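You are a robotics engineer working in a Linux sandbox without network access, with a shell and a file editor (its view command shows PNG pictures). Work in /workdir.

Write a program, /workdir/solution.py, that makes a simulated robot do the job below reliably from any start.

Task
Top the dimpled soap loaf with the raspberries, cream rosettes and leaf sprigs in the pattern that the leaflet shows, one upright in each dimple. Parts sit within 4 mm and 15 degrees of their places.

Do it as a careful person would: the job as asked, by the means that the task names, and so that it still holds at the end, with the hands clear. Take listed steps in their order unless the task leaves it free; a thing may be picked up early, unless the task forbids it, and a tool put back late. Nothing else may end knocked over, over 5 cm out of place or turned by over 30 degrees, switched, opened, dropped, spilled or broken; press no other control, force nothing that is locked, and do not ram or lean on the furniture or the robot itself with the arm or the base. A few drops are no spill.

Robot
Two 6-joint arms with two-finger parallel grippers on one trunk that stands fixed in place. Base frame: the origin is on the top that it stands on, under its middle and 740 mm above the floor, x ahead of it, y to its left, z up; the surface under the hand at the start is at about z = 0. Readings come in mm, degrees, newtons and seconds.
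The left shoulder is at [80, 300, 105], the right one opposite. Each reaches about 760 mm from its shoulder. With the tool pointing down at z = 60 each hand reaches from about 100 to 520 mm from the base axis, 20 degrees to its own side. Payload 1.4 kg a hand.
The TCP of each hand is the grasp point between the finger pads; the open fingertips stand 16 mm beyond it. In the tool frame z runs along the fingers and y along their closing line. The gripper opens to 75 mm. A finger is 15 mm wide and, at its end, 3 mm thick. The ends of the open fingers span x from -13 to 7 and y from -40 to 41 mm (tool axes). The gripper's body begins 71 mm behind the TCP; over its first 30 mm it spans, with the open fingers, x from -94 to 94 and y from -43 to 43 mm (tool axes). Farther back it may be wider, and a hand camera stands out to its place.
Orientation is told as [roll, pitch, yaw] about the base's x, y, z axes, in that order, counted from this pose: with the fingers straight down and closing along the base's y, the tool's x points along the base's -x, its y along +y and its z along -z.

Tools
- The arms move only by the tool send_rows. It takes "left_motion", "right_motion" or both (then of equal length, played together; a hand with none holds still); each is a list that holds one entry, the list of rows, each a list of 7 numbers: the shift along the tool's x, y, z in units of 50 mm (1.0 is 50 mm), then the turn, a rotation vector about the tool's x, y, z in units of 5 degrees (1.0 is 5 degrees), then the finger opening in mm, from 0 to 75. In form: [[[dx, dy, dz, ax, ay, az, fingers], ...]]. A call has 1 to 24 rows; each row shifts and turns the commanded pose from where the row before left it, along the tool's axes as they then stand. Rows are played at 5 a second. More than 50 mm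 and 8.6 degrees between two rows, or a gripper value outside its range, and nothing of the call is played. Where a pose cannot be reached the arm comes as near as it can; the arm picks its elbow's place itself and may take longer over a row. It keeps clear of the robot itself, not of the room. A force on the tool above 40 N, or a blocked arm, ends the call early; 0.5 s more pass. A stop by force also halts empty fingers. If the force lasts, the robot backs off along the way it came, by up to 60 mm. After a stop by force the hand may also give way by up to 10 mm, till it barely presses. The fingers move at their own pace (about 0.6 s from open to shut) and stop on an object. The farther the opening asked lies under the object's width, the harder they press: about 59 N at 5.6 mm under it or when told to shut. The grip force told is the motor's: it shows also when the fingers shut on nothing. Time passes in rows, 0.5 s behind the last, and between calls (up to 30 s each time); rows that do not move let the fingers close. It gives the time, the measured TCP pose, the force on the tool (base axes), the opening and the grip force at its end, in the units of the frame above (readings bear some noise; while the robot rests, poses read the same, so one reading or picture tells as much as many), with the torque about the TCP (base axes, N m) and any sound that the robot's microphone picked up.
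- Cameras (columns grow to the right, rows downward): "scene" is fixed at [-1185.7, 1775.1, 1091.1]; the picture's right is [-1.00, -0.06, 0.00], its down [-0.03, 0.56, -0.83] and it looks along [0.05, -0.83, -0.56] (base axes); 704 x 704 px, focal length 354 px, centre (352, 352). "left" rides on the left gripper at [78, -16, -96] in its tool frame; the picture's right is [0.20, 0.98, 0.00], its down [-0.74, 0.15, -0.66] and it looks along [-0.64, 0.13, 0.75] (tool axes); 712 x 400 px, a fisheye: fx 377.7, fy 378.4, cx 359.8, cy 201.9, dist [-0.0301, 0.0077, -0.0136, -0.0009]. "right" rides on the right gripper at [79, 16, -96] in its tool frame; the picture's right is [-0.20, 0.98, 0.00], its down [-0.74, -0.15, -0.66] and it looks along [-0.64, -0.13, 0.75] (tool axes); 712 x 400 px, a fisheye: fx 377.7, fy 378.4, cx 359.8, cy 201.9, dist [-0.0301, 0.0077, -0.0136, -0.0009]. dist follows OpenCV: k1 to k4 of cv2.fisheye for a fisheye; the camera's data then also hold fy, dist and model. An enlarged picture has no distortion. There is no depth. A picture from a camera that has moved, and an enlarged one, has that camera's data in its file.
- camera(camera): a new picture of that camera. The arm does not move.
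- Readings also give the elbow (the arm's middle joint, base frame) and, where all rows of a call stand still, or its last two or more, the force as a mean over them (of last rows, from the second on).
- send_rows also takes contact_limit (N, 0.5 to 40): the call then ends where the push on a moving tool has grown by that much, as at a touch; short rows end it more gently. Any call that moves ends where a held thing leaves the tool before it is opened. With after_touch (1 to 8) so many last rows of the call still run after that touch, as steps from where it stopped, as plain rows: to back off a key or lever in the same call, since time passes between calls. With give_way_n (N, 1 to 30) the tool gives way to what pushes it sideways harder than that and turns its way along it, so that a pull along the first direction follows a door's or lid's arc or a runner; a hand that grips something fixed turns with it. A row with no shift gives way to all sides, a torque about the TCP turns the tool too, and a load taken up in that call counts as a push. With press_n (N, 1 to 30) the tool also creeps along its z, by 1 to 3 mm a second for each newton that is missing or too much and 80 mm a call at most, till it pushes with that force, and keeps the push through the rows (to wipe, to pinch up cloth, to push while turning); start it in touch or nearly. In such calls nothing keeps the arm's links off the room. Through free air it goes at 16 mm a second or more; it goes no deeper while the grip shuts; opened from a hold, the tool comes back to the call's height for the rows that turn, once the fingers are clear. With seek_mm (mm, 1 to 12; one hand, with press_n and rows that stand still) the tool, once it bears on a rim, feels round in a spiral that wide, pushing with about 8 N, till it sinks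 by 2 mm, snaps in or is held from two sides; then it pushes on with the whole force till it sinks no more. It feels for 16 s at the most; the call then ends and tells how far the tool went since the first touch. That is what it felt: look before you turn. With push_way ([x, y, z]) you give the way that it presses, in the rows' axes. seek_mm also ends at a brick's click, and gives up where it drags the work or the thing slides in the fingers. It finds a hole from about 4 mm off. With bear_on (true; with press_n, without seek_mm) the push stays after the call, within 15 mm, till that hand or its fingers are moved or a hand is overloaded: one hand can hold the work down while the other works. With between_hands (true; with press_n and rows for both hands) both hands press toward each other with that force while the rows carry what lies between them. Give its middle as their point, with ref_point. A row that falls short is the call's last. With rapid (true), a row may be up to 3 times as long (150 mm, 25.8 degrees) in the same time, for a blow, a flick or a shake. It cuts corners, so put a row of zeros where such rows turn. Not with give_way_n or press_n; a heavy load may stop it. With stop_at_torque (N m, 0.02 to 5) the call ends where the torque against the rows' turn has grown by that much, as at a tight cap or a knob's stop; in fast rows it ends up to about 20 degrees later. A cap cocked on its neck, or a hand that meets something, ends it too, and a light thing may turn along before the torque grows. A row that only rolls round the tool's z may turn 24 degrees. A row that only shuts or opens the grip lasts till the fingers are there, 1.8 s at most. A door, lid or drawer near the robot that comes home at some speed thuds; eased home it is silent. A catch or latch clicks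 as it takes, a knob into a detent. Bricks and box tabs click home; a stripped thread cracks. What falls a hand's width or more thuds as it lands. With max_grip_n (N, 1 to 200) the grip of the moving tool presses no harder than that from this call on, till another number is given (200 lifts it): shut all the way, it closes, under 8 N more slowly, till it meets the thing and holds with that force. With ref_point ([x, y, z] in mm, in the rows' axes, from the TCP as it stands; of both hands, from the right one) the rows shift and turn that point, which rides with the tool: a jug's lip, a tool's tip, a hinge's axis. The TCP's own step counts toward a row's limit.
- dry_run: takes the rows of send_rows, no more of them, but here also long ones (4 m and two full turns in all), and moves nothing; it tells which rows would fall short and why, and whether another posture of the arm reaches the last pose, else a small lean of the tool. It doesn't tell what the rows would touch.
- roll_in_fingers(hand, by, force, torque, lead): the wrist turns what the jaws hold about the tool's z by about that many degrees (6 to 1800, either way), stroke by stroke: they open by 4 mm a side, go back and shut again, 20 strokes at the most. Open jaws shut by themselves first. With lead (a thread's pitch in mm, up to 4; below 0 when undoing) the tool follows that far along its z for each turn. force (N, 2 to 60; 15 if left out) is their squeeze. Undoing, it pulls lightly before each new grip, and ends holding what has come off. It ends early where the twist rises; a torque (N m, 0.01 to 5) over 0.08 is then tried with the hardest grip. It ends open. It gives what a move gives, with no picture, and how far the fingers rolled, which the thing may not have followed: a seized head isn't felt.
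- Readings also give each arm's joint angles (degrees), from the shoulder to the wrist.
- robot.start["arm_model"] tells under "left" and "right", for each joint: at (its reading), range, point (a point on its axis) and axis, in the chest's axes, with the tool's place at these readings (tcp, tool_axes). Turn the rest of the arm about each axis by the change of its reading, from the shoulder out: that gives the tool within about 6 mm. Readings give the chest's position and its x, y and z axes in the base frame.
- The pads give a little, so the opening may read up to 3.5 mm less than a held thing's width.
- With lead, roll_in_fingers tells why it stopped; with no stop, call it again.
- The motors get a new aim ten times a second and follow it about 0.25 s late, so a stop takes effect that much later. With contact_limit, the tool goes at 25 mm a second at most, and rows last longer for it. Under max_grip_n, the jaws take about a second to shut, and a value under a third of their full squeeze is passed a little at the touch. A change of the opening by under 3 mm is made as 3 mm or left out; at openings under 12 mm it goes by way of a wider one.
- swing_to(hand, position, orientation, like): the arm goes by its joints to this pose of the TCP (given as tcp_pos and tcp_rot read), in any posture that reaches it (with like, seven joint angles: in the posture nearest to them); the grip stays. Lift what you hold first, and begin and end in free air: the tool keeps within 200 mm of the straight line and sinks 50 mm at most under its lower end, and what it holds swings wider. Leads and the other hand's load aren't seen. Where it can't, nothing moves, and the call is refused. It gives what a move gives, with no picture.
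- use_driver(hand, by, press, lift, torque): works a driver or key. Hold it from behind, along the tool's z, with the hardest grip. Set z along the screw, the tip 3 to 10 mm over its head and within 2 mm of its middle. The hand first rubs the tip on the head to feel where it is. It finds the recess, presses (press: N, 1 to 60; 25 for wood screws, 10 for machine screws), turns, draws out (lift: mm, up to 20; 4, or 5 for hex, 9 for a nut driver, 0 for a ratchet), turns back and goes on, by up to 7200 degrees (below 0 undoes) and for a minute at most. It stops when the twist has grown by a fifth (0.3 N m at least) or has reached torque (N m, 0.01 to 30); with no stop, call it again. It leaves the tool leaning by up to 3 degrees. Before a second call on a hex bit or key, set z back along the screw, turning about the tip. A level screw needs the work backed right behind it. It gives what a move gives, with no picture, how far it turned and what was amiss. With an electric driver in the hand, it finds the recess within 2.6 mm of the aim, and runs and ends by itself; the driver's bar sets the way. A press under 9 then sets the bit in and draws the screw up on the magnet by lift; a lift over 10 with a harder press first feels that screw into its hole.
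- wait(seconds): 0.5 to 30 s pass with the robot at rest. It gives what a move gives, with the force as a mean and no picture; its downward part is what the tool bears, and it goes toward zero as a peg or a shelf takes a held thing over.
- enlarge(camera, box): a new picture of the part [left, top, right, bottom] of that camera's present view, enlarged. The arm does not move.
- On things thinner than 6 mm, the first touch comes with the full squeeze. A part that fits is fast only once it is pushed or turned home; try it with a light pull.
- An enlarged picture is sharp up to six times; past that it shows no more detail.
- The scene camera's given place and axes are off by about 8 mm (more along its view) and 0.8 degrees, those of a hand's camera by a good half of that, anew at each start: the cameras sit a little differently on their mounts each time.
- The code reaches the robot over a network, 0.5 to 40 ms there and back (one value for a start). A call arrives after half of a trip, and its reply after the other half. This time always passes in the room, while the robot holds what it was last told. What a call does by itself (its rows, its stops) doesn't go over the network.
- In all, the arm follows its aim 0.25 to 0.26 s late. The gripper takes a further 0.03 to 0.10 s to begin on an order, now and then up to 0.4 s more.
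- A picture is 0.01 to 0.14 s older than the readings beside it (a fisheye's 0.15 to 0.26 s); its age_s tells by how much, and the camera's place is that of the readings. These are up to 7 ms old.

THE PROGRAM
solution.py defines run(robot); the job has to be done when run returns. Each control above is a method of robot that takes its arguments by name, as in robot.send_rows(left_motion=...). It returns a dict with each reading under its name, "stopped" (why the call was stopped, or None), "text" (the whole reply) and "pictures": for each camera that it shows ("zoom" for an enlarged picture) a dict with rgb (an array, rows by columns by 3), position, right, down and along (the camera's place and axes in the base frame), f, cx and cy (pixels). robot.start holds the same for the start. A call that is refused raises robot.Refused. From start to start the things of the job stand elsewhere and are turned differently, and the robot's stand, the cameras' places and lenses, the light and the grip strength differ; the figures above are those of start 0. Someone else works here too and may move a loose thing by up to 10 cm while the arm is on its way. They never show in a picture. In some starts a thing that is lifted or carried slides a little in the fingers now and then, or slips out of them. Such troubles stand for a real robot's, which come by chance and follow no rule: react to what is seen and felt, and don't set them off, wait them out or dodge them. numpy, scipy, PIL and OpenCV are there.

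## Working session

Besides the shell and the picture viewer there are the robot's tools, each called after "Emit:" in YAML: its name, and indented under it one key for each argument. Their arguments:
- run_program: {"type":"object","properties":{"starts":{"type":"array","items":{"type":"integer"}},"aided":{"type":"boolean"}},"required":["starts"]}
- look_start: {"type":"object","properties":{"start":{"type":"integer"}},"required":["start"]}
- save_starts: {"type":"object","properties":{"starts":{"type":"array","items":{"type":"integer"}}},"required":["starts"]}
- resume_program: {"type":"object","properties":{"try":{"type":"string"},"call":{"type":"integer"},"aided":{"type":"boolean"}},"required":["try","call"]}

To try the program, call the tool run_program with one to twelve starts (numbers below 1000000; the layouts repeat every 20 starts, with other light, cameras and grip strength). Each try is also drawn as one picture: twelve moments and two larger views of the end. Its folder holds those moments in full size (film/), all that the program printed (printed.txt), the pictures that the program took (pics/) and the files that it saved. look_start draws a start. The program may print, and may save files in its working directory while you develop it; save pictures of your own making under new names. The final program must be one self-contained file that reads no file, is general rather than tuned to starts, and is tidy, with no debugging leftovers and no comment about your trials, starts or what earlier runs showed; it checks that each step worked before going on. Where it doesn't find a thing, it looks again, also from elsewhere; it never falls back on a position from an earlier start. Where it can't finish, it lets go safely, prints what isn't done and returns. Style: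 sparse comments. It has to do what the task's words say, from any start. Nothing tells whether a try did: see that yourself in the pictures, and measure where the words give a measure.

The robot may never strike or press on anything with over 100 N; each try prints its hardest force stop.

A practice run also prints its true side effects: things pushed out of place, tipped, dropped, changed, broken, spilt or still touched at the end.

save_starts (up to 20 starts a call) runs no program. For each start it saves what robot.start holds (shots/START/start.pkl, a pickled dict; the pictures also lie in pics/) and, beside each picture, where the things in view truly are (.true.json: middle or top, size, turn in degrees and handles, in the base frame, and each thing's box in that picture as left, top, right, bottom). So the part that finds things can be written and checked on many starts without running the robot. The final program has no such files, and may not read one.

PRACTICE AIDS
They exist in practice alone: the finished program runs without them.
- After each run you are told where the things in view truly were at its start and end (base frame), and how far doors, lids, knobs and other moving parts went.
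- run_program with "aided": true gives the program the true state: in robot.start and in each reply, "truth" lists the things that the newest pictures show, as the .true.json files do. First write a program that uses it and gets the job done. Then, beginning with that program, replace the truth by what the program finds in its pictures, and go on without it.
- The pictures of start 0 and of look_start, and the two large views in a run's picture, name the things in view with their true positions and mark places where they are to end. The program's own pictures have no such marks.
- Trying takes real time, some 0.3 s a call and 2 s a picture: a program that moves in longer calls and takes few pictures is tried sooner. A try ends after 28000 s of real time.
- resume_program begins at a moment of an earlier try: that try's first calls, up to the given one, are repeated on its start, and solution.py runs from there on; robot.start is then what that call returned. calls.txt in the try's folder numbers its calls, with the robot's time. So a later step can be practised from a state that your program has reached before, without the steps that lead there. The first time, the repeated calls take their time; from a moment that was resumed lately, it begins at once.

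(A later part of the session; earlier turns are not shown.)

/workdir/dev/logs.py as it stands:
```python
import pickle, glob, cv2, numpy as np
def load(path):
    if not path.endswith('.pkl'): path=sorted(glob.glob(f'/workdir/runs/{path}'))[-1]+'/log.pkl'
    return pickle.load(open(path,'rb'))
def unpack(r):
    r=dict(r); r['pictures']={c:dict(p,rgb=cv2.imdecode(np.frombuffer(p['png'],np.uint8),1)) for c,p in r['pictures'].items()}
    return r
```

```bash
cd /workdir/dev; cat p5_parts.py p6_hand.py
```

```text
# ---------------------------------------------------------------- the toppings

RASPBERRY, ROSETTE, LEAF = range(3)
NAMES = "raspberry", "cream rosette", "leaf sprig"
# Radius against height.
PROFILES = (np.array([[7, 0], [9.5, 3], [10.3, 7], [9.6, 12], [7, 17], [3, 19.7]]),
            np.array([[7.5, 0], [9.3, 3], [9.8, 7], [7.8, 12], [4.5, 17], [1.5, 20.5]]),
            np.array([[9.8, 0], [9.8, 3], [9.6, 8], [9.4, 14], [8, 20], [5, 25]]))
SHAPES = [np.concatenate([circle(20) * r + z * UP for r, z in profile]) for profile in PROFILES]
TRAY_Z = 4.0


def kind_of(tone):
    red, yellow = tone @ RED, tone @ YELLOW
    if 0.55 < red < 1.15 and yellow < 0.35:
        return RASPBERRY
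    if -0.22 < red < 0.15 and yellow - red > 0.29:
        return LEAF
    if -0.1 < red < 0.2 and yellow - red / 2 > 0.08 and yellow - red < 0.29:
        return ROSETTE
    return None


def core_tone(picture, free, T):
    """The colour in the middle of a part, if that is in sight."""
    uv = picture.project(apply(T, grid((-4, 0, 4), (-4, 0, 4), (5, 9, 13))))
    seen = sample(free, uv) > 1
    return np.median(sample(picture.tone, uv)[seen], 0) if seen.sum() > 8 else None


STANDING = (4, 4, 0.01, 1e-4, 1e-4, 1e-4)


def fit_part(picture, free, kind, guess, spread=STANDING, windows=(5, 4, 3, 2.5, 2.5)):
    """A part's outline fitted near a guess, or None if no part of that kind is there."""
    tone = core_tone(picture, free, guess)
    if tone is None or kind_of(tone) != kind:
        return None
    basis = np.array([RED, YELLOW, 0.25 * LIGHT])

    def outline_for(T, window):
        points, along, inward = silhouette(SHAPES[kind], (inv(T) @ picture.eye)[:3, 3], 1.2)
        behind = sample(picture.tone, picture.project(apply(T, points - (window + 1) * inward)))
        contrast = (tone - behind) @ basis.T
        mix = 2 * contrast / np.maximum(norm(contrast), 0.2)[:, None] ** 2 @ basis
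        return Outline(points, along, inward, mix, np.full(len(points), -0.5), np.zeros(len(points), int))

    return fit_outline([(picture, free, outline_for)], guess, guess @ shift(0, 0, 9), np.array(spread), windows)


def spot_parts(picture, free, floor):
    """Small things that stand out from what they lie on and have a part's colour and outline."""
    cell = 1.5
    xs, ys = (np.arange(c - 420, c + 420, cell) for c in picture.eye[:2, 3])
    X = grid(xs, ys, [floor + 10]).reshape(len(xs), len(ys), 3)
    uv = picture.project(X)
    seen = (sample(free, uv) > 1) & (unit(picture.eye[:3, 3] - X)[..., 2] > 0.5)
    plan = sample(picture.tone, uv) @ np.array([RED, YELLOW, 0.3 * LIGHT]).T
    plan = np.uint8(np.clip(plan * 110 + (80, 80, -80), 0, 255))
    odd = np.float32(np.minimum(norm(np.float32(plan) - cv2.medianBlur(plan, 31)) / 22, 1) * seen)
    r = norm(grid(np.arange(-14, 15), np.arange(-14, 15), [0])).reshape(29, 29) * cell
    disc, ring = r < 9, (r > 15) & (r < 21)
    score = cv2.filter2D(odd, -1, disc / disc.sum() - ring / ring.sum())
    found = []
    for i, j in np.argwhere((score == ndimage.maximum_filter(score, 13)) & (score > 0.4)):
        T = shift(xs[i], ys[j], floor)
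        tone = core_tone(picture, free, T)
        kind = None if tone is None else kind_of(tone)
        fit = None if kind is None else fit_part(picture, free, kind, T)
        if fit is not None and fit.share(least=40) > 0.55:
            found.append((kind, fit))
    return found


# ---------------------------------------------------------------- the leaflet

CARD_SCALE, CARD_SLOPE, CARD_MIDDLE = 1.19, 63 * DEG, 175
CARD = np.array([(x, y, z) for x in (-210, 210) for y, z in ((0, 0), (135, 265), (193, 0))], float)


def symbol(tone, field):
    if tone @ RED > 0.6:
        return RASPBERRY
    if tone @ RED < -0.25:
        return LEAF
    if abs(tone @ PINK) < 0.12 and (tone - field)[1] > 0.05:
        return ROSETTE
    return None


def read_leaflet(picture):
    """The card's stand and the kind shown for each dimple; if it is only partly seen, a point on it."""
    free = picture.free()
    pink = cv2.morphologyEx(np.uint8((picture.tone @ PINK > 0.13) & (picture.tone @ YELLOW < 0.3) & (free > 1)), cv2.MORPH_OPEN, np.ones((3, 3)))
    green = (picture.tone @ RED < -0.4) & (picture.tone @ YELLOW > 0.2)
    glimpse = None
    for contour in cv2.findContours(pink, cv2.RETR_EXTERNAL, cv2.CHAIN_APPROX_NONE)[0]:
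        inside = cv2.fillConvexPoly(np.zeros_like(pink), cv2.convexHull(contour), 1) > 0
        if inside.sum() < 1500 or green[inside].mean() < 0.015:
            continue
        rays = picture.camera.rays(contour[:, 0])
        facing = pose(Rotation.align_vectors([rays.mean(0)], [UP])[0].as_matrix())
        rays = apply(inv(facing), rays)
        glimpse = apply(picture.eye @ facing, UP * min(500, 378 * np.sqrt(30000 / inside.sum())))
        hull = cv2.convexHull(np.float32(rays[:, :2] / rays[:, 2:] * 1000))
        corners = cv2.approxPolyDP(hull, 0.02 * cv2.arcLength(hull, True), True)[:, 0] / 1000
        if len(corners) != 4:
            continue
        field = np.array([(-1, 1, 0), (1, 1, 0), (1, -1, 0), (-1, -1, 0)]) * np.r_[INNER, 0] * CARD_SCALE
        for k in range(4):
            _, rotation, place = cv2.solvePnP(field, np.roll(np.float64(corners), k, 0), np.eye(3), None, flags=cv2.SOLVEPNP_SQPNP)
            T = picture.eye @ facing @ twist(np.r_[place.ravel(), rotation.ravel()])
            if abs(np.arcsin(T[2, 1]) - CARD_SLOPE) > 15 * DEG or abs(T[2, 3] - CARD_MIDDLE * np.sin(CARD_SLOPE)) > 40:
                continue
            spots = picture.project(apply(T, (DIMPLES[:, None] * (1, 1, 0) + 3.5 * circle(8)) * CARD_SCALE))
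            tones = np.median(sample(picture.tone, spots), 1)
            pattern = [symbol(tone, np.median(picture.tone[inside], 0)) for tone in tones]
            if None not in pattern and sample(free, spots).min() > 0:
                stand = flat((T[0, 3], T[1, 3], np.arctan2(T[1, 0], T[0, 0]))) @ shift(0, -CARD_MIDDLE * np.cos(CARD_SLOPE), 0)
                return stand, pattern, T[:3, 3]
    return None, None, glimpse


# ---------------------------------------------------------------- moving a hand

FRICTION = np.array([0.15, 0.25, 0.25, 0.2, 0.22, 0.15]) * DEG
GRIP_N = 4


class Mishap(Exception):
    """A step did not go as planned; the job looks again and goes on."""


def eased(length):
    """Fractions of a way that is so many full rows long, with a soft start and a softer end."""
    n = 2
    while True:
        k = np.arange(n)
        speed = np.minimum(np.minimum((k + 1) / 2.5, ((n - k) / 4) ** 1.7), 1)
        if speed.sum() >= length:
            return np.cumsum(speed) / speed.sum()
        n += 1


class Hand:
    def __init__(self, robot, side):
        self.robot, self.side = robot, side
        self.sign = 1 if side == "left" else -1
        self.chain = Chain(robot.start, side)
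        self.errors, self.sightings = USUAL_ERRORS, 0
        self.play, self.bias = np.zeros(6), np.zeros(6)
        self.read(robot.start)
        self.command, self.opening = self.q, min(self.width, 75)
        self.camera = Camera(robot.start["pictures"][side], self.chain.fk(self.q))
        self.held = None

    def read(self, reply):
        R = Rotation.from_euler("xyz", reply[self.side + "_tcp_rot"], degrees=True).as_matrix()
        self.q = self.chain.ik(pose(R, reply[self.side + "_tcp_pos"]) @ DOWN @ TIP)
        self.width = reply[self.side + "_grip_width"]

    def offset(self, q, play=0):
        """True joint angles less their readings."""
        return self.errors[0] + self.errors[1] * self.chain.gravity(q) + self.errors[2] * play

    @property
    def angles(self):
        return self.q + self.offset(self.q, self.play)

    @property
    def pose(self):
        return self.chain.fk(self.angles) @ twist(self.errors[3])

    def angles_for(self, T):
        return self.chain.ik(T @ inv(twist(self.errors[3])))

    def slack(self, angles):
        return self.chain.slack(angles - self.offset(self.q))

    def send(self, path, **options):
        """Plays commanded joint angles, a row for each."""
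        poses = self.chain.fk(np.r_[[self.command], path]) @ inv(TIP)
        steps = untwist(inv(poses[:-1]) @ poses[1:]) / np.repeat([50, 5 * DEG], 3)
        rows = np.c_[steps, np.full(len(steps), self.opening)].tolist()
        for i in range(0, len(rows), 24):
            before = self.q
            reply = self.robot.send_rows(**{self.side + "_motion": [rows[i:i + 24]]}, **options)
            self.read(reply)
            self.play = np.clip(self.play + (self.q - before) / (0.15 * DEG), -1, 1)
            self.command = path[min(i + 24, len(rows)) - 1]
            if reply["stopped"]:
                self.command = self.q - self.bias
                raise Mishap(f"the {self.side} hand was stopped: {reply['stopped']}")

    def move(self, *goals, pace=40, extra=0):
        """Goes to true joint angles by the joints, or to a true pose in a straight line.

        The command leads each joint by its friction. Returns what the joints still lack.
        """
        path, command, angles, play, sure = [], self.command, self.angles, self.play, np.zeros(6)
        for goal in goals:
            there = self.angles_for(goal) if goal.ndim == 2 else goal
            if not self.slack(there) > -2:
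                raise Mishap(f"a pose is out of the {self.side} arm's reach")
            step, angles = there - angles, there
            way = np.sign(step) * (np.abs(step) > 0.06 * DEG)
            play = np.where(way, way, play)
            sure = np.where(np.abs(step) > 0.6 * DEG, way, sure)
            target = there - self.offset(there - self.offset(there), play)
            start, command = command, target + FRICTION * way - self.bias + extra * (extra * way > 0)
            fine = np.linspace(start, command, 41)
            if goal.ndim == 2:
                poses = self.chain.fk(fine)
                poses[:, :3, 3] = np.linspace(poses[0, :3, 3], poses[-1, :3, 3], 41)
                fine = np.where(np.isnan(self.chain.ik(poses)), fine, self.chain.ik(poses))
            poses = self.chain.fk(fine) @ inv(TIP)
            steps = untwist(inv(poses[:-1]) @ poses[1:])
            size = np.maximum.reduce([norm(steps[:, :3]), norm(steps[:, 3:]) * 310, np.abs(np.diff(fine, axis=0)).max(1) * 280])
            run = np.r_[0, np.cumsum(size + 1e-9)]
            path += list(np.transpose([np.interp(eased(run[-1] / pace) * run[-1], run, column) for column in fine.T]))
        self.send(np.array(path))
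        self.play = np.where(sure, sure, self.play)
        lack = target - self.q
        if norm(self.chain.fk(target)[:3, 3] - self.chain.fk(self.q)[:3, 3]) > 12 or np.abs(lack).max() > 4 * DEG:
            self.command = self.q - self.bias
            raise Mishap(f"the {self.side} arm fell short")
        if np.all(extra == 0):
            self.bias -= 0.3 * np.clip(lack, -0.5 * DEG, 0.5 * DEG)
        return lack * (lack * way > 0)

    def reach(self, T, tolerance, tries=4, pace=15):
        """Goes straight to a pose, then takes up what friction has left."""
        extra = 0
        for _ in range(tries):
            extra = extra + self.move(T, pace=pace, extra=extra)
            if norm(self.pose[:3, 3] - T[:3, 3]) < tolerance:
                break

    def grip(self, opening):
        self.opening = float(opening)
        self.send(np.tile(self.command, (5, 1)), max_grip_n=GRIP_N)

    def look(self):
        rgb = self.robot.camera(camera=self.side)["pictures"][self.side]["rgb"]
        return Picture(self.camera, rgb, self.width, self.pose)

    def balls(self, angles):
        """Spheres round the hand and the arm: centres and radii. The hand's come first."""
        F = self.chain.frames(angles)
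        hand = np.array([(x, y, -99, 28) for x in (-74, -42, -10) for y in (-24, 24)]
                        + [(86, -16 * self.sign, -119, 26), (40, -8 * self.sign, -130, 16), (-44, 0, -135, 42)])
        P = F[..., :3, 3]
        centres = [hand[:, :3] @ np.swapaxes(F[..., 6, :3, :3], -1, -2) + P[..., 6:, :],
                   P[..., 4:5, :] + 45 * F[..., 3:4, :3, 0], P[..., 4:5, :]]
        centres += [P[..., j:j + 1, :] + np.linspace(0, 0.8, 5)[:, None] * (P[..., j - 1:j, :] - P[..., j:j + 1, :]) for j in (3, 2)]
        return np.concatenate(centres + [P[..., 1:2, :]], -2), np.r_[hand[:, 3], 46, 42, [44] * 10, 55]


# ---------------------------------------------------------------- what stands on the table

DIMPLE_DEPTH = 5.0
HEIGHTS = 20, 21.5, 26


class Part:
    def __init__(self, kind, T):
        self.kind, self.T = kind, T

    @property
    def middle(self):
        return apply(self.T, 10 * UP)


def box_gap(X, half, top):
    out = np.concatenate([np.abs(X[..., :2]) - half, X[..., 2:] - top], -1)
    return norm(np.maximum(out, 0)) + np.minimum(out.max(-1), 0)


class Scene:
    def __init__(self, hands):
        self.hands = hands
        self.loaf = self.card = self.pattern = None
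        self.loose, self.topped = [], {}

    def seat(self, dimple, loaf=None):
        return (self.loaf if loaf is None else loaf) @ shift(*DIMPLES[dimple] - DIMPLE_DEPTH * UP)

    def parts(self):
        return self.loose + [Part(kind, self.seat(i)) for i, kind in self.topped.items() if self.loaf is not None]

    def fixed_gap(self, X, sink=0):
        """Distance from the robot's feet and mast, the mould, the leaflet, and the table and soap as if lower by sink."""
        gaps = [X[..., 2] - TRAY_Z + sink, norm(X[..., :2]) - 50]
        gaps += [box_gap(X - hand.chain.base, half, top) for hand in self.hands for half, top in (((42, 105), 25), ((45, 45), 80))]
        if self.loaf is None:
            gaps.append(X[..., 2] - 110)
        else:
            L = apply(inv(self.loaf), X)
            cavity = (INNER - np.abs(L[..., :2])).min(-1)
            gaps += [box_gap(L, OUTER, SOAP_Z - sink), np.maximum(box_gap(L, OUTER, RIM_Z), cavity)]
            gaps.append(np.maximum(norm(np.abs(L[..., :2]) - STARS[3, :2]) - 10, L[..., 2] - 88))
        if self.card is None:
            gaps.append(np.maximum(350 - X[..., 0], X[..., 2] - 300))
        else:
            C = apply(inv(self.card), X)
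            face = C[..., 2] * np.cos(CARD_SLOPE) - C[..., 1] * np.sin(CARD_SLOPE)
            gaps.append(np.maximum(box_gap(C - (0, 95, 0), (210, 100), 265), face) - 8)
        return np.minimum.reduce(gaps)

    def part_gap(self, X, skip=None):
        gap = np.full(X.shape[:-1], 99.0)
        for part in self.parts():
            if skip is None or norm(part.middle - skip) > 12:
                d = X - part.middle
                size = 10.5 if part.T[2, 2] > 0.9 else 15
                gap = np.minimum(gap, np.maximum(norm(d[..., :2]) - size, d[..., 2] + 10 - HEIGHTS[part.kind]))
        return gap

    def gap(self, hand, angles, opening=None, skip=None, fine=False):
        """The least room round the arm in each posture."""
        angles = np.nan_to_num(angles)
        centres, radii = hand.balls(angles)
        heights = -np.r_[np.arange(0, 33, 4), 45, 68, 91] if fine else FINGER[:, 0]
        points = finger_corners(hand.opening if opening is None else opening, heights).reshape(-1, 3)
        if hand.held is not None and not fine:
            points = np.r_[points, apply(hand.held.T, SHAPES[hand.held.kind][::5])]
        T = hand.chain.fk(angles)
        X = np.concatenate([points @ np.swapaxes(T[..., :3, :3], -1, -2) + T[..., None, :3, 3], centres[..., :-4, :]], -2)
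        r = np.r_[np.zeros(len(points)), radii[:-4]]
        gaps = [(np.minimum(self.fixed_gap(X, 4 * fine), self.part_gap(X, skip)) - r).min(-1)]
        other, = (h for h in self.hands if h is not hand)
        mine = np.concatenate([centres, T[..., None, :3, 3] - 30 * T[..., None, :3, 2]], -2), np.r_[radii, 45]
        theirs = np.r_[other.balls(other.angles)[0], apply(other.pose, [-30 * UP])], mine[1]
        own = (centres[..., :9, :], radii[:9]), (centres[..., -5:, :], radii[-5:] - 10)
        for (A, a), (B, b) in [own] if fine else [own, (mine, theirs)]:
            gaps.append((norm(A[..., None, :] - B[..., None, :, :]) - a[:, None] - b).min((-1, -2)))
        return np.minimum.reduce(gaps)

    def bodies(self):
        """The big things that hide parts of the table."""
        out = [] if self.card is None else [apply(self.card, CARD)]
        if self.loaf is not None:
            out.append(apply(self.loaf, grid((-167, 167), (-55, 55), (0, RIM_Z))))
        return out

    def robot_bodies(self, hand):
        out = [grid((-45, 45), (-45, 45), (0, 60))] + [h.chain.base + grid((-42, 42), (-105, 105), (0, 25)) for h in self.hands]
        cube = grid((-0.8, 0.8), (-0.8, 0.8), (-0.8, 0.8))
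        for h in self.hands:
            centres, radii = h.balls(h.angles)
            out += [c + r * cube for c, r in list(zip(centres, radii))[-6 if h is hand else 0:]]
        return out
```

```bash
cd /workdir/dev; cat p7_job.py; cat hooks.py lib.py
```

```text
# ---------------------------------------------------------------- the job

CARRY_Z = 120
GRASP_Z = 6.5, 6.5, 6.5
OPEN, WIDE = 29, 75
TILTS = np.array([10, 17, 24]) * DEG


class Job:
    def __init__(self, robot):
        self.hands = [Hand(robot, side) for side in ("left", "right")]
        self.scene = Scene(self.hands)
        self.sightings, self.stands, self.misfit = [], np.zeros((0, 3)), 0
        self.glimpse, self.last_loaf = None, None
        random = np.random.default_rng(0).uniform((-90, -35, 30, -20, -65, -112), (90, 50, 130, 98, 65, 112), (9000, 6)) * DEG
        self.lookouts, self.visits = {}, {}
        for hand in self.hands:
            tips = hand.chain.fk(random)[:, :3, 3]
            useful = (hand.chain.slack(random) > 7) & (tips[:, 2] > 130) & (tips[:, 0] > 100) & (np.abs(tips[:, 1]) < 470)
            self.lookouts[hand] = random[useful & (hand.chain.fk(random)[:, 2, 2] < -0.3)]
            self.visits[hand] = np.zeros(len(self.lookouts[hand]))

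    # ---- getting about

    def margin(self, hand):
        return 6 if hand.sightings > 4 else 20

    def rise(self, hand):
        """The pose straight above the hand at carrying height, as a list that is empty if it is there."""
        T = hand.pose
        for z in np.arange(CARRY_Z, T[2, 3] + 4, -8):
            above = raised(T, z - T[2, 3])
            if hand.slack(hand.angles_for(above)) > 0:
                return [above]
        return []

    def route(self, hand, goal, detours=80):
        """Clear waypoints from where the hand is to these joint angles, or None."""
        def clear(a, b):
            gaps = self.scene.gap(hand, np.linspace(a, b, 20))
            return gaps.min() >= min(self.margin(hand), gaps[0] - 1, gaps[-1] - 1)

        rise = self.rise(hand)
        start = hand.angles_for(rise[0]) if rise else hand.angles
        if clear(start, goal):
            return rise + [goal]
        arches = (start + goal) / 2 + np.outer([4, 8, 14, 22], (0, -DEG, 0, 0, 0, 0))
        vias = self.lookouts[hand]
        vias = np.r_[arches, vias[np.argsort(norm(vias - start) + norm(vias - goal))[:detours]]]
        for via in vias[(self.scene.gap(hand, vias) > self.margin(hand)) & (hand.slack(vias) > 2)]:
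            if clear(start, via) and clear(via, goal):
                return rise + [via, goal]
        return None

    def travel(self, hand, goal, *then):
        way = self.route(hand, goal)
        if way is None:
            raise Mishap(f"the {hand.side} hand finds no clear way")
        hand.move(*way, *then)

    def home(self, hand):
        return hand.chain.ik(grasp_pose(hand.chain.base + (165, 110 * hand.sign, 145), 25 * DEG * hand.sign, 14 * DEG))

    def park(self, hand):
        if np.abs(hand.angles - self.home(hand)).max() > 8 * DEG:
            self.travel(hand, self.home(hand))

    def employ(self, hand):
        for other in self.hands:
            if other is not hand:
                self.park(other)

    def get_ready(self):
        """Draws the hands back and measures where each camera sits behind its fingers."""
        for hand in self.hands:
            p = hand.pose[:3, 3]
            hand.move(grasp_pose((min(p[0] - 60, 290), p[1], max(p[2], 135)), 0, 12 * DEG), self.home(hand))
        for hand in self.hands:
            for attempt in range(4):
                hand.move(hand.chain.ik(grasp_pose(hand.chain.base + (190, 0, 145), (25 * attempt - 30) * DEG * hand.sign, 12 * DEG)))
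                pictures = []
                for opening in (18, 45, WIDE):
                    hand.grip(opening)
                    pictures.append(hand.look())
                fit = fit_fingers(pictures)
                if fit.share() > 0.65:
                    break
            else:
                raise Mishap(f"the {hand.side} camera doesn't make out its fingers")
            hand.camera.mount = inv(fit.T) @ hand.camera.mount
            hand.camera.cast += white_balance(pictures[-1])
            self.park(hand)

    # ---- looking

    def quality(self, camera, free, eyes, spots, face, distance):
        """How well each spot is seen from each of these camera poses, from 0 to 1."""
        V = spots - eyes[:, None, :3, 3]
        seen = np.minimum(sample(free, camera.project(V @ eyes[:, :3, :3])) / 25, 1)
        steep = np.clip((-unit(V) @ face - 0.45) / 0.4, 0, 1)
        near = np.clip(2 - norm(V) / distance, 0, 1)
        if self.scene.loaf is not None and spots[0, 2] < 40:
            for z in (45, RIM_Z):
                crossing = spots + V * ((z - spots[:, 2]) / np.minimum(V[..., 2], -1))[..., None]
                seen *= box_gap(apply(inv(self.scene.loaf), crossing), OUTER, 100) > 10
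        return seen * steep * near

    def survey(self, spots, wanted, distance=320, face=UP, hands=None, variety=0.5):
        """Takes the picture that shows most of the wanted spots, and lowers the wish for those."""
        choices = []
        for hand in hands or [h for h in self.hands if h.held is None]:
            free = cv2.distanceTransform(1 - hand.camera.blind(WIDE), cv2.DIST_L2, 3)
            eyes = hand.chain.fk(self.lookouts[hand]) @ hand.camera.mount
            merit = self.quality(hand.camera, free, eyes, spots, face, distance) @ wanted
            merit *= variety ** self.visits[hand] * (1 - 0.04 * norm(self.lookouts[hand] - hand.angles))
            choices += [(merit[i], hand, i) for i in np.argsort(-merit)[:400]]
        for _, hand, i in sorted(choices, key=lambda choice: -choice[0]):
            goal = self.lookouts[hand][i]
            if self.scene.gap(hand, goal, WIDE) > self.margin(hand) + 5 and hand.slack(goal) > 3:
                self.employ(hand)
                hand.opening = hand.opening if self.rise(hand) else WIDE
                way = self.route(hand, goal, 25)
                if way:
                    break
        else:
            raise Mishap("no place to look from")
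        self.visits[hand] += np.exp(-norm(self.lookouts[hand] - goal) ** 2 / 0.6)
        hand.move(*way)
        if hand.opening != WIDE:
            hand.grip(WIDE)
        picture = hand.look()
        self.note_loaf(hand, picture)
        if self.scene.card is None and hand.sightings > 2:
            self.scene.card, self.scene.pattern, glimpse = read_leaflet(picture)
            self.glimpse = self.glimpse if glimpse is None else glimpse
        wanted *= 1 - 0.85 * self.quality(hand.camera, picture.free(), picture.eye[None], spots, face, distance)[0]
        return hand, picture

    def covers(self, hand, picture, but=None):
        """The parts on the loaf and in the hand, a little enlarged."""
        parts = [part for part in self.scene.parts() if part.T[2, 3] > 60 and (but is None or norm(part.middle - but) > 12)]
        if hand.held is not None:
            parts.append(Part(hand.held.kind, picture.hand @ hand.held.T))
        return [apply(part.T, SHAPES[part.kind] * 1.1) for part in parts]

    def take_sighting(self, hand, picture, fit, stands):
        """Adds a fit of the loaf to the calibration, unless it disagrees with the loaf's last stand."""
        scatter = 4 * inv(fit.information + np.diag(np.repeat((30.0, 0.1), 3) ** -2)) + np.diag(SLOP ** 2)
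        sighting = Sighting(hand, hand.q, hand.chain.gravity(hand.q), hand.play, len(stands) - 1,
                            inv(fit.T) @ picture.hand, np.linalg.cholesky(inv(scatter)).T)
        errors, stands, misfit = calibrate(self.hands, self.sightings + [sighting], stands)
        if misfit > self.misfit + 90:
            return None
        self.sightings.append(sighting)
        self.stands, self.misfit, self.scene.loaf = stands, misfit, flat(stands[-1])
        hand.sightings += 1
        for h, e in zip(self.hands, errors):
            h.errors = e
        picture.put(hand.pose)
        return picture.hand @ inv(sighting.in_loaf)

    def note_loaf(self, hand, picture):
        """The loaf's pose as this picture shows it, or None. Notices when the loaf has been moved."""
        scene = self.scene
        if scene.loaf is not None and hand.sightings > 3:
            fit = fit_loaf(picture, scene.loaf, self.covers(hand, picture), True)
            here = None if fit is None else self.take_sighting(hand, picture, fit, self.stands)
            if here is not None:
                return here
        for guess in guess_loaf(picture, [] if scene.card is None else [apply(scene.card, CARD)]):
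            if len(self.stands) and np.cos(np.arctan2(guess[1, 0], guess[0, 0]) - self.stands[-1, 2]) < 0:
                guess = guess @ turn(2, np.pi)
            covers = [apply(scene.seat(i, guess), SHAPES[kind] * 1.1) for i, kind in scene.topped.items()]
            fit = fit_loaf(picture, guess, covers, False)
            if fit is not None:
                here = self.take_sighting(hand, picture, fit, self.stands) if len(self.stands) else None
                if here is None:
                    stand = *fit.T[:2, 3], np.arctan2(fit.T[1, 0], fit.T[0, 0])
                    here = self.take_sighting(hand, picture, fit, np.r_[self.stands, [stand]])
                return here
        return None

    def table_spots(self, z):
        """Places all over the table, with a weight that is highest ahead of the robot."""
        spots = grid(np.arange(60, 661, 50), np.arange(-525, 526, 50), [z])
        return spots, np.exp(-((spots[:, 0] - 270) / 280) ** 2 - (spots[:, 1] / 600) ** 2)

    def find_loaf(self):
        spots, wanted = self.table_spots(SOAP_Z)
        wanted *= np.exp(-(spots[:, 1] / 250) ** 2)
        for _ in range(12):
            if self.scene.loaf is not None:
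                return
            self.survey(spots, wanted, 380)
        raise Mishap("the loaf is not to be seen")

    def calibrate_hand(self, hand):
        """Looks at the loaf from all sorts of postures."""
        for k in range(16):
            if hand.sightings >= 8:
                return
            spots = apply(self.scene.loaf, grid((-160, -80, 0, 80, 160), (-45, 45), [SOAP_Z]))
            self.survey(spots, np.ones(len(spots)), (300, 190)[k % 2], hands=[hand], variety=0.25)
        raise Mishap(f"the {hand.side} camera doesn't make out the loaf")

    def find_leaflet(self):
        spots = grid((450, 550), np.arange(-400, 401, 50), (100, 200))
        wanted = np.ones(len(spots))
        for k in range(14):
            if self.scene.card is not None:
                return
            if self.glimpse is None or k % 3 == 2:
                self.survey(spots, wanted, 450, unit(np.array([-2, 0, 1])))
            else:
                ahead = unit(self.glimpse * (1, 1, 0))
                across = np.outer(np.arange(-200, 201, 50), np.cross(UP, ahead))
                field = np.concatenate([self.glimpse + across + k * (0.5 * ahead + UP) for k in (-55, 0, 55)])
                self.survey(field, np.ones(len(field)), 400, unit(UP - 2 * ahead))
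        raise Mishap("the leaflet can't be read")

    def note_parts(self, hand, picture):
        """Brings the list of parts on the trays and the table up to date."""
        scene = self.scene
        free = picture.free(scene.bodies() + scene.robot_bodies(hand) + self.covers(hand, picture))
        found = [Part(kind, fit.T) for kind, fit in spot_parts(picture, free, TRAY_Z)]
        found = [part for part in found if scene.fixed_gap(part.middle + 10 * UP) > 5]
        for part in scene.loose:
            seen = self.quality(hand.camera, free, picture.eye[None], part.middle[None], UP, 320)[0, 0] > 0.6
            tone = core_tone(picture, free, part.T)
            gone = seen and part.T[2, 3] < 60 and (tone is None or kind_of(tone) != part.kind)
            if not gone and all(norm(part.middle - new.middle) > 17 for new in found):
                found.append(part)
        scene.loose = found

    def spare(self, kind):
        """Parts of a kind that are not in their place yet."""
        scene = self.scene
        wrong = [Part(kind, scene.seat(i)) for i, k in scene.topped.items() if k == kind != scene.pattern[i]]
        return wrong + [part for part in scene.loose if part.kind == kind]

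    def find_parts(self, kinds, looks):
        """Looks round the table till as many parts of these kinds are known as the pattern still lacks."""
        scene = self.scene
        spots, wanted = self.table_spots(12)
        for _ in range(looks):
            lacking = [kind for i, kind in enumerate(scene.pattern) if scene.topped.get(i) != kind]
            if all(len(self.spare(kind)) >= lacking.count(kind) for kind in kinds):
                return
            self.note_parts(*self.survey(spots, wanted))

    # ---- moving a part

    def holds(self, hand, T, grip):
        """The best hand pose that has a part at T when it sits at grip in the hand, and its merit."""
        out = T[:2, 3] - hand.chain.base[:2]
        turns = np.arange(-110, 111, 10) * DEG
        heading = np.arctan2(*(-inv(grip)[1::-1, 0]))
        G = shift(*T[:3, 3]) @ turn(2, np.arctan2(out[1], out[0]) + turns - heading) @ inv(grip)
        lifts = np.array([0, 12, 30, (CARRY_Z - G[0, 2, 3]) / 2, CARRY_Z - G[0, 2, 3]])
        angles = hand.angles_for(np.array([raised(G, dz) for dz in lifts]))
        slack = hand.slack(angles).min(0)
        G, angles, turns, slack = G[slack > 2], angles[:, slack > 2], turns[slack > 2], slack[slack > 2]
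        if len(G) == 0:
            return -99, None
        middle = apply(T, 10 * UP)
        room = self.scene.gap(hand, angles, OPEN, middle, fine=True).min(0)
        eyes = (raised(G, 35) @ hand.camera.mount)[:, :3, 3]
        sight = T[:3, 3] + np.arange(15, 130, 8)[:, None, None] * unit(eyes - T[:3, 3])
        view = np.minimum(self.scene.part_gap(sight, middle), self.scene.fixed_gap(sight + 6 * UP)).min(0)
        merit = np.minimum(room, 5) - 1.2 * np.abs(turns) + 0.2 * np.minimum(view, 8) + 0.3 * np.minimum(slack, 8) - 99 * (room < 0)
        return merit.max(), G[merit.argmax()]

    def plan(self, part, target):
        """The best way to take a part to a pose with one hand: merit, hand and grasp."""
        best = -50, None, None
        for hand, tilt in product(self.hands, TILTS):
            grip = inv(grasp_pose(GRASP_Z[part.kind] * UP, 0, tilt))
            taking, grasp = self.holds(hand, part.T, grip)
            if taking > -50:
                merit = taking + self.holds(hand, target, grip)[0] - 0.15 * tilt / DEG
                best = max(best, (merit, hand, grasp), key=lambda way: way[0])
        return best

    def choose(self):
        """The next hand, part, grasp and dimple; a dimple beyond the hand's reach is served by way of another."""
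        scene = self.scene
        empty = [i for i in range(len(DIMPLES)) if i not in scene.topped]
        for kind in (RASPBERRY, ROSETTE, LEAF):
            if any(scene.pattern[i] == kind for i in empty) and not self.spare(kind):
                self.find_parts([kind], 12)
            parts = sorted(self.spare(kind), key=lambda p: min(norm(p.middle - h.chain.base) for h in self.hands) - 9 * p.T[2, 3])
            if not parts:
                continue
            goals = sorted((i for i in empty if scene.pattern[i] == kind), key=lambda i: -norm(scene.seat(i)[:3, 3] - parts[-1].middle))
            for goal in goals:
                ways = [(*self.plan(part, scene.seat(goal)), part) for part in parts[:1 if parts[0].T[2, 3] > 60 else 3]]
                _, hand, grasp, part = max(ways, key=lambda way: way[0])
                if hand:
                    return hand, part, grasp, goal
                for via in sorted(empty, key=lambda i: norm(scene.seat(i)[:3, 3] - parts[0].middle))[::-1]:
                    _, hand, grasp = self.plan(parts[0], scene.seat(via))
                    if hand and via != goal and self.plan(Part(kind, scene.seat(via)), scene.seat(goal))[1]:
                        return hand, parts[0], grasp, via
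        raise Mishap("no part can be brought to its dimple")

    def locate(self, hand, picture, part):
        """The part's pose from close by."""
        scene = self.scene
        if part.T[2, 3] < 60:
            self.note_parts(hand, picture)
            near = [p for p in scene.loose if p.kind == part.kind and norm(p.middle - part.middle) < 17 and p is not part]
            return near[0] if near else None
        here = self.note_loaf(hand, picture)
        if here is None:
            return None
        guess = here @ inv(scene.loaf) @ part.T
        fit = fit_part(picture, picture.free(), part.kind, guess)
        return Part(part.kind, fit.T) if fit is not None and fit.share() > 0.5 else None

    def pick(self, hand, part, grasp):
        scene = self.scene
        self.employ(hand)
        hand.opening = OPEN if not self.rise(hand) or hand.opening < 40 else hand.opening
        top = raised(grasp, CARRY_Z - grasp[2, 3])
        self.travel(hand, hand.angles_for(top), raised(grasp, 36))
        if hand.opening != OPEN:
            hand.grip(OPEN)
        found = self.locate(hand, hand.look(), part)
        if found is None:
            scene.loose = [p for p in scene.loose if p is not part]
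            raise Mishap(f"a {NAMES[part.kind]} is not where it was")
        grasp = shift(*(found.middle - part.middle)) @ grasp
        if scene.gap(hand, hand.angles_for(grasp), OPEN, found.middle, fine=True) < -1.5:
            raise Mishap(f"there is no room round a {NAMES[part.kind]}")
        hand.reach(raised(grasp, 26), 1.2, 2)
        hand.reach(grasp, 0.7, 3)
        hand.grip(0)
        scene.loose = [p for p in scene.loose if norm(p.middle - found.middle) > 12]
        scene.topped = {i: k for i, k in scene.topped.items() if norm(scene.seat(i)[:3, 3] - found.T[:3, 3]) > 12}
        if not 12 < hand.width < 25:
            hand.grip(OPEN)
            raise Mishap(f"the fingers missed a {NAMES[part.kind]}")
        grip = inv(hand.pose) @ found.T
        grip[1, 3] = 0
        hand.held = Part(part.kind, grip)
        hand.move(raised(hand.pose, 28), pace=15)

    def check_grip(self, hand, picture):
        held = hand.held
        if hand.width < 10:
            raise Mishap(f"a {NAMES[held.kind]} slipped out")
        return fit_part(picture, picture.free(), held.kind, picture.hand @ held.T, (1.5, 0.3, 1.5, 1e-4, 1e-4, 1e-4))

    def place(self, hand, dimple):
        scene, kind = self.scene, hand.held.kind
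        for _ in range(4):
            merit, G = self.holds(hand, scene.seat(dimple), hand.held.T)
            if merit < -50:
                raise Mishap("the dimple is out of reach")
            stands, in_loaf = len(self.stands), inv(scene.loaf) @ G
            self.travel(hand, hand.angles_for(raised(G, CARRY_Z - G[2, 3])))
            picture = hand.look()
            here = self.note_loaf(hand, picture)
            if here is None:
                scene.loaf = None
                self.find_loaf()
            elif len(self.stands) == stands:
                break
        else:
            raise Mishap("the loaf can't be made out from above the dimple")
        self.check_grip(hand, picture)
        hand.reach(raised(here @ in_loaf, 10), 1.0, 2)
        picture = hand.look()
        closer = self.note_loaf(hand, picture)
        here = here if closer is None else closer
        self.check_grip(hand, picture)
        hand.reach(raised(here @ in_loaf, 0.7), 0.6, 2, pace=8)
        hand.grip(hand.width + 7)
        hand.held = None
        scene.topped[dimple] = kind
        hand.move(raised(hand.pose, 30), pace=15)
        picture = hand.look()
        here = self.note_loaf(hand, picture)
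        seat = scene.seat(dimple, here)
        fit = fit_part(picture, picture.free(), kind, seat)
        note('seated', side=hand.side, kind=kind, dimple=dimple, seat=seat, T=fit and fit.T, hand=picture.hand)

    def recover(self):
        for hand in self.hands:
            if hand.held is not None and hand.width < 10:
                hand.held = None
                hand.grip(OPEN)

    def work(self):
        self.get_ready()
        self.find_loaf()
        for hand in self.hands:
            self.calibrate_hand(hand)
        self.find_leaflet()
        self.find_parts(range(3), 10)
        mishaps = 0
        while mishaps < 10 and any(self.scene.topped.get(i) != kind for i, kind in enumerate(self.scene.pattern)):
            try:
                self.find_loaf()
                hand, part, grasp, dimple = self.choose()
                self.pick(hand, part, grasp)
                self.place(hand, dimple)
            except Mishap as mishap:
                print(mishap)
                mishaps += 1
                self.recover()
                if any(hand.held for hand in self.hands):
                    break
        for hand in self.hands:
            self.park(hand)


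def run(robot):
    Job(robot).work()


# ---- development only: what the job saw and did
import builtins as _b
REC = [None]
def _wrap(owner, name, after):
    old = owner[name] if isinstance(owner, dict) else getattr(owner, name)
    def new(*a, **k):
        r = old(*a, **k); after(r, *a, **k); return r
    if isinstance(owner, dict): owner[name] = new
    else: setattr(owner, name, new)
def _enter(owner, name, before):
    old = getattr(owner, name)
    def new(*a, **k):
        before(*a, **k); return old(*a, **k)
    setattr(owner, name, new)
def _stack():
    import sys; f = sys._getframe(); out = []
    while f:
        n = f.f_code.co_name
        if n not in ('new', '_stack', '<lambda>', 'run', 'work', '<module>') and n[0] != '_' and f.f_globals is globals(): out.append(n)
        f = f.f_back
    return '<'.join(out)
JOB = [None]
def _scene():
    s = JOB[0].scene
    return dict(loaf=s.loaf, card=s.card, topped=dict(s.topped), loose=[(p.kind, p.T) for p in s.loose], stands=len(JOB[0].stands))
def _looked(p, hand):
    p.index = len(LOG) - 1
    note('look', side=hand.side, pose=p.hand, q=hand.q, play=hand.play, w=hand.width, mount=hand.camera.mount, cast=hand.camera.cast.copy(), errors=hand.errors,
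         held=None if hand.held is None else (hand.held.kind, hand.held.T), scene=_scene(), where=_stack(), others=[(h.side, h.angles) for h in JOB[0].hands])
_enter(Job, 'get_ready', lambda j: JOB.__setitem__(0, j))
_wrap(Hand, 'look', _looked)
_wrap(Hand, 'move', lambda r, h, *g, **k: note('move', side=h.side, goal=g[-1], pose=h.pose, q=h.q, cmd=h.command, bias=h.bias.copy(), extra=k.get('extra', 0), where=_stack()))
_wrap(Hand, 'grip', lambda r, h, w: note('grip', side=h.side, to=w, w=h.width, pose=h.pose, where=_stack()))
_wrap(globals(), 'fit_part', lambda r, p, free, kind, guess, *a, **k: 'spot_parts' in _stack() or note('part', pic=p.index, kind=kind, guess=guess, eye=p.eye, T=r and r.T, share=r and r.share(), where=_stack()))
_wrap(Job, 'note_loaf', lambda r, j, h, p: note('loaf', pic=p.index, here=r, hand=p.hand, loaf=j.scene.loaf, misfit=j.misfit, stands=len(j.stands), where=_stack()))
_enter(Job, 'pick', lambda j, h, part, *a: note('pick', side=h.side, kind=part.kind, T=part.T))
_enter(Job, 'place', lambda j, h, d, *a: note('place', side=h.side, kind=h.held.kind, dimple=d, grip=h.held.T))
def print(*a, **k):
    note('print', text=' '.join(map(str, a))); _b.print('[%d]' % sum(e[0] not in ('note', 'start') for e in LOG), *a, **k)
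from logs import *
from data import build, start_pose
import copy, os
np.set_printoptions(precision=1,suppress=True,linewidth=190,floatmode='fixed',sign=' ')
def looks(S, path):
    """every picture of a run as a dict with a lazily built Picture"""
    L=load(path+'/log.pkl'); start=unpack(L[0][2]); n=0; out=[]; known={}
    cams={s:S.Camera(start['pictures'][s],start_pose(S,start,s)) for s in('left','right')}
    for i,(t,kw,r) in enumerate(L):
        if t not in('note','start'): n+=1
        if t in('camera','start'):
            for x in r.get('truth') or []:
                if x['size'][0]>60: known[x['name']]=x
        if t=='note' and kw=='look':
            d=dict(r,n=n,i=i,reply=L[i-1][2],truth=L[i-1][2].get('truth'),known=dict(known),run=os.path.basename(path),start=start,after=[])
            def pic(d=d):
                c=copy.copy(cams[d['side']]); c.mount=d['mount']; c.cast=d['cast']
                d['rgb']=unpack(d['reply'])['pictures'][d['side']]['rgb']
                return S.Picture(c,d['rgb'],d['w'],d['pose'])
            d['pic']=pic; out.append(d)
        elif t=='note' and out: out[-1]['after'].append((kw,r))
    for d in out:
        for k,v in known.items(): d['known'].setdefault(k,v)
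    return out
def runs(*pats): return [p for pat in pats for p in sorted(glob.glob('/workdir/runs/'+pat))]
def draw(rgb,pic,X,col=(0,255,255)):
    for u in pic.project(X): cv2.circle(rgb,tuple(np.round(u*16).astype(int)),8,col,-1,cv2.LINE_AA,4)
```

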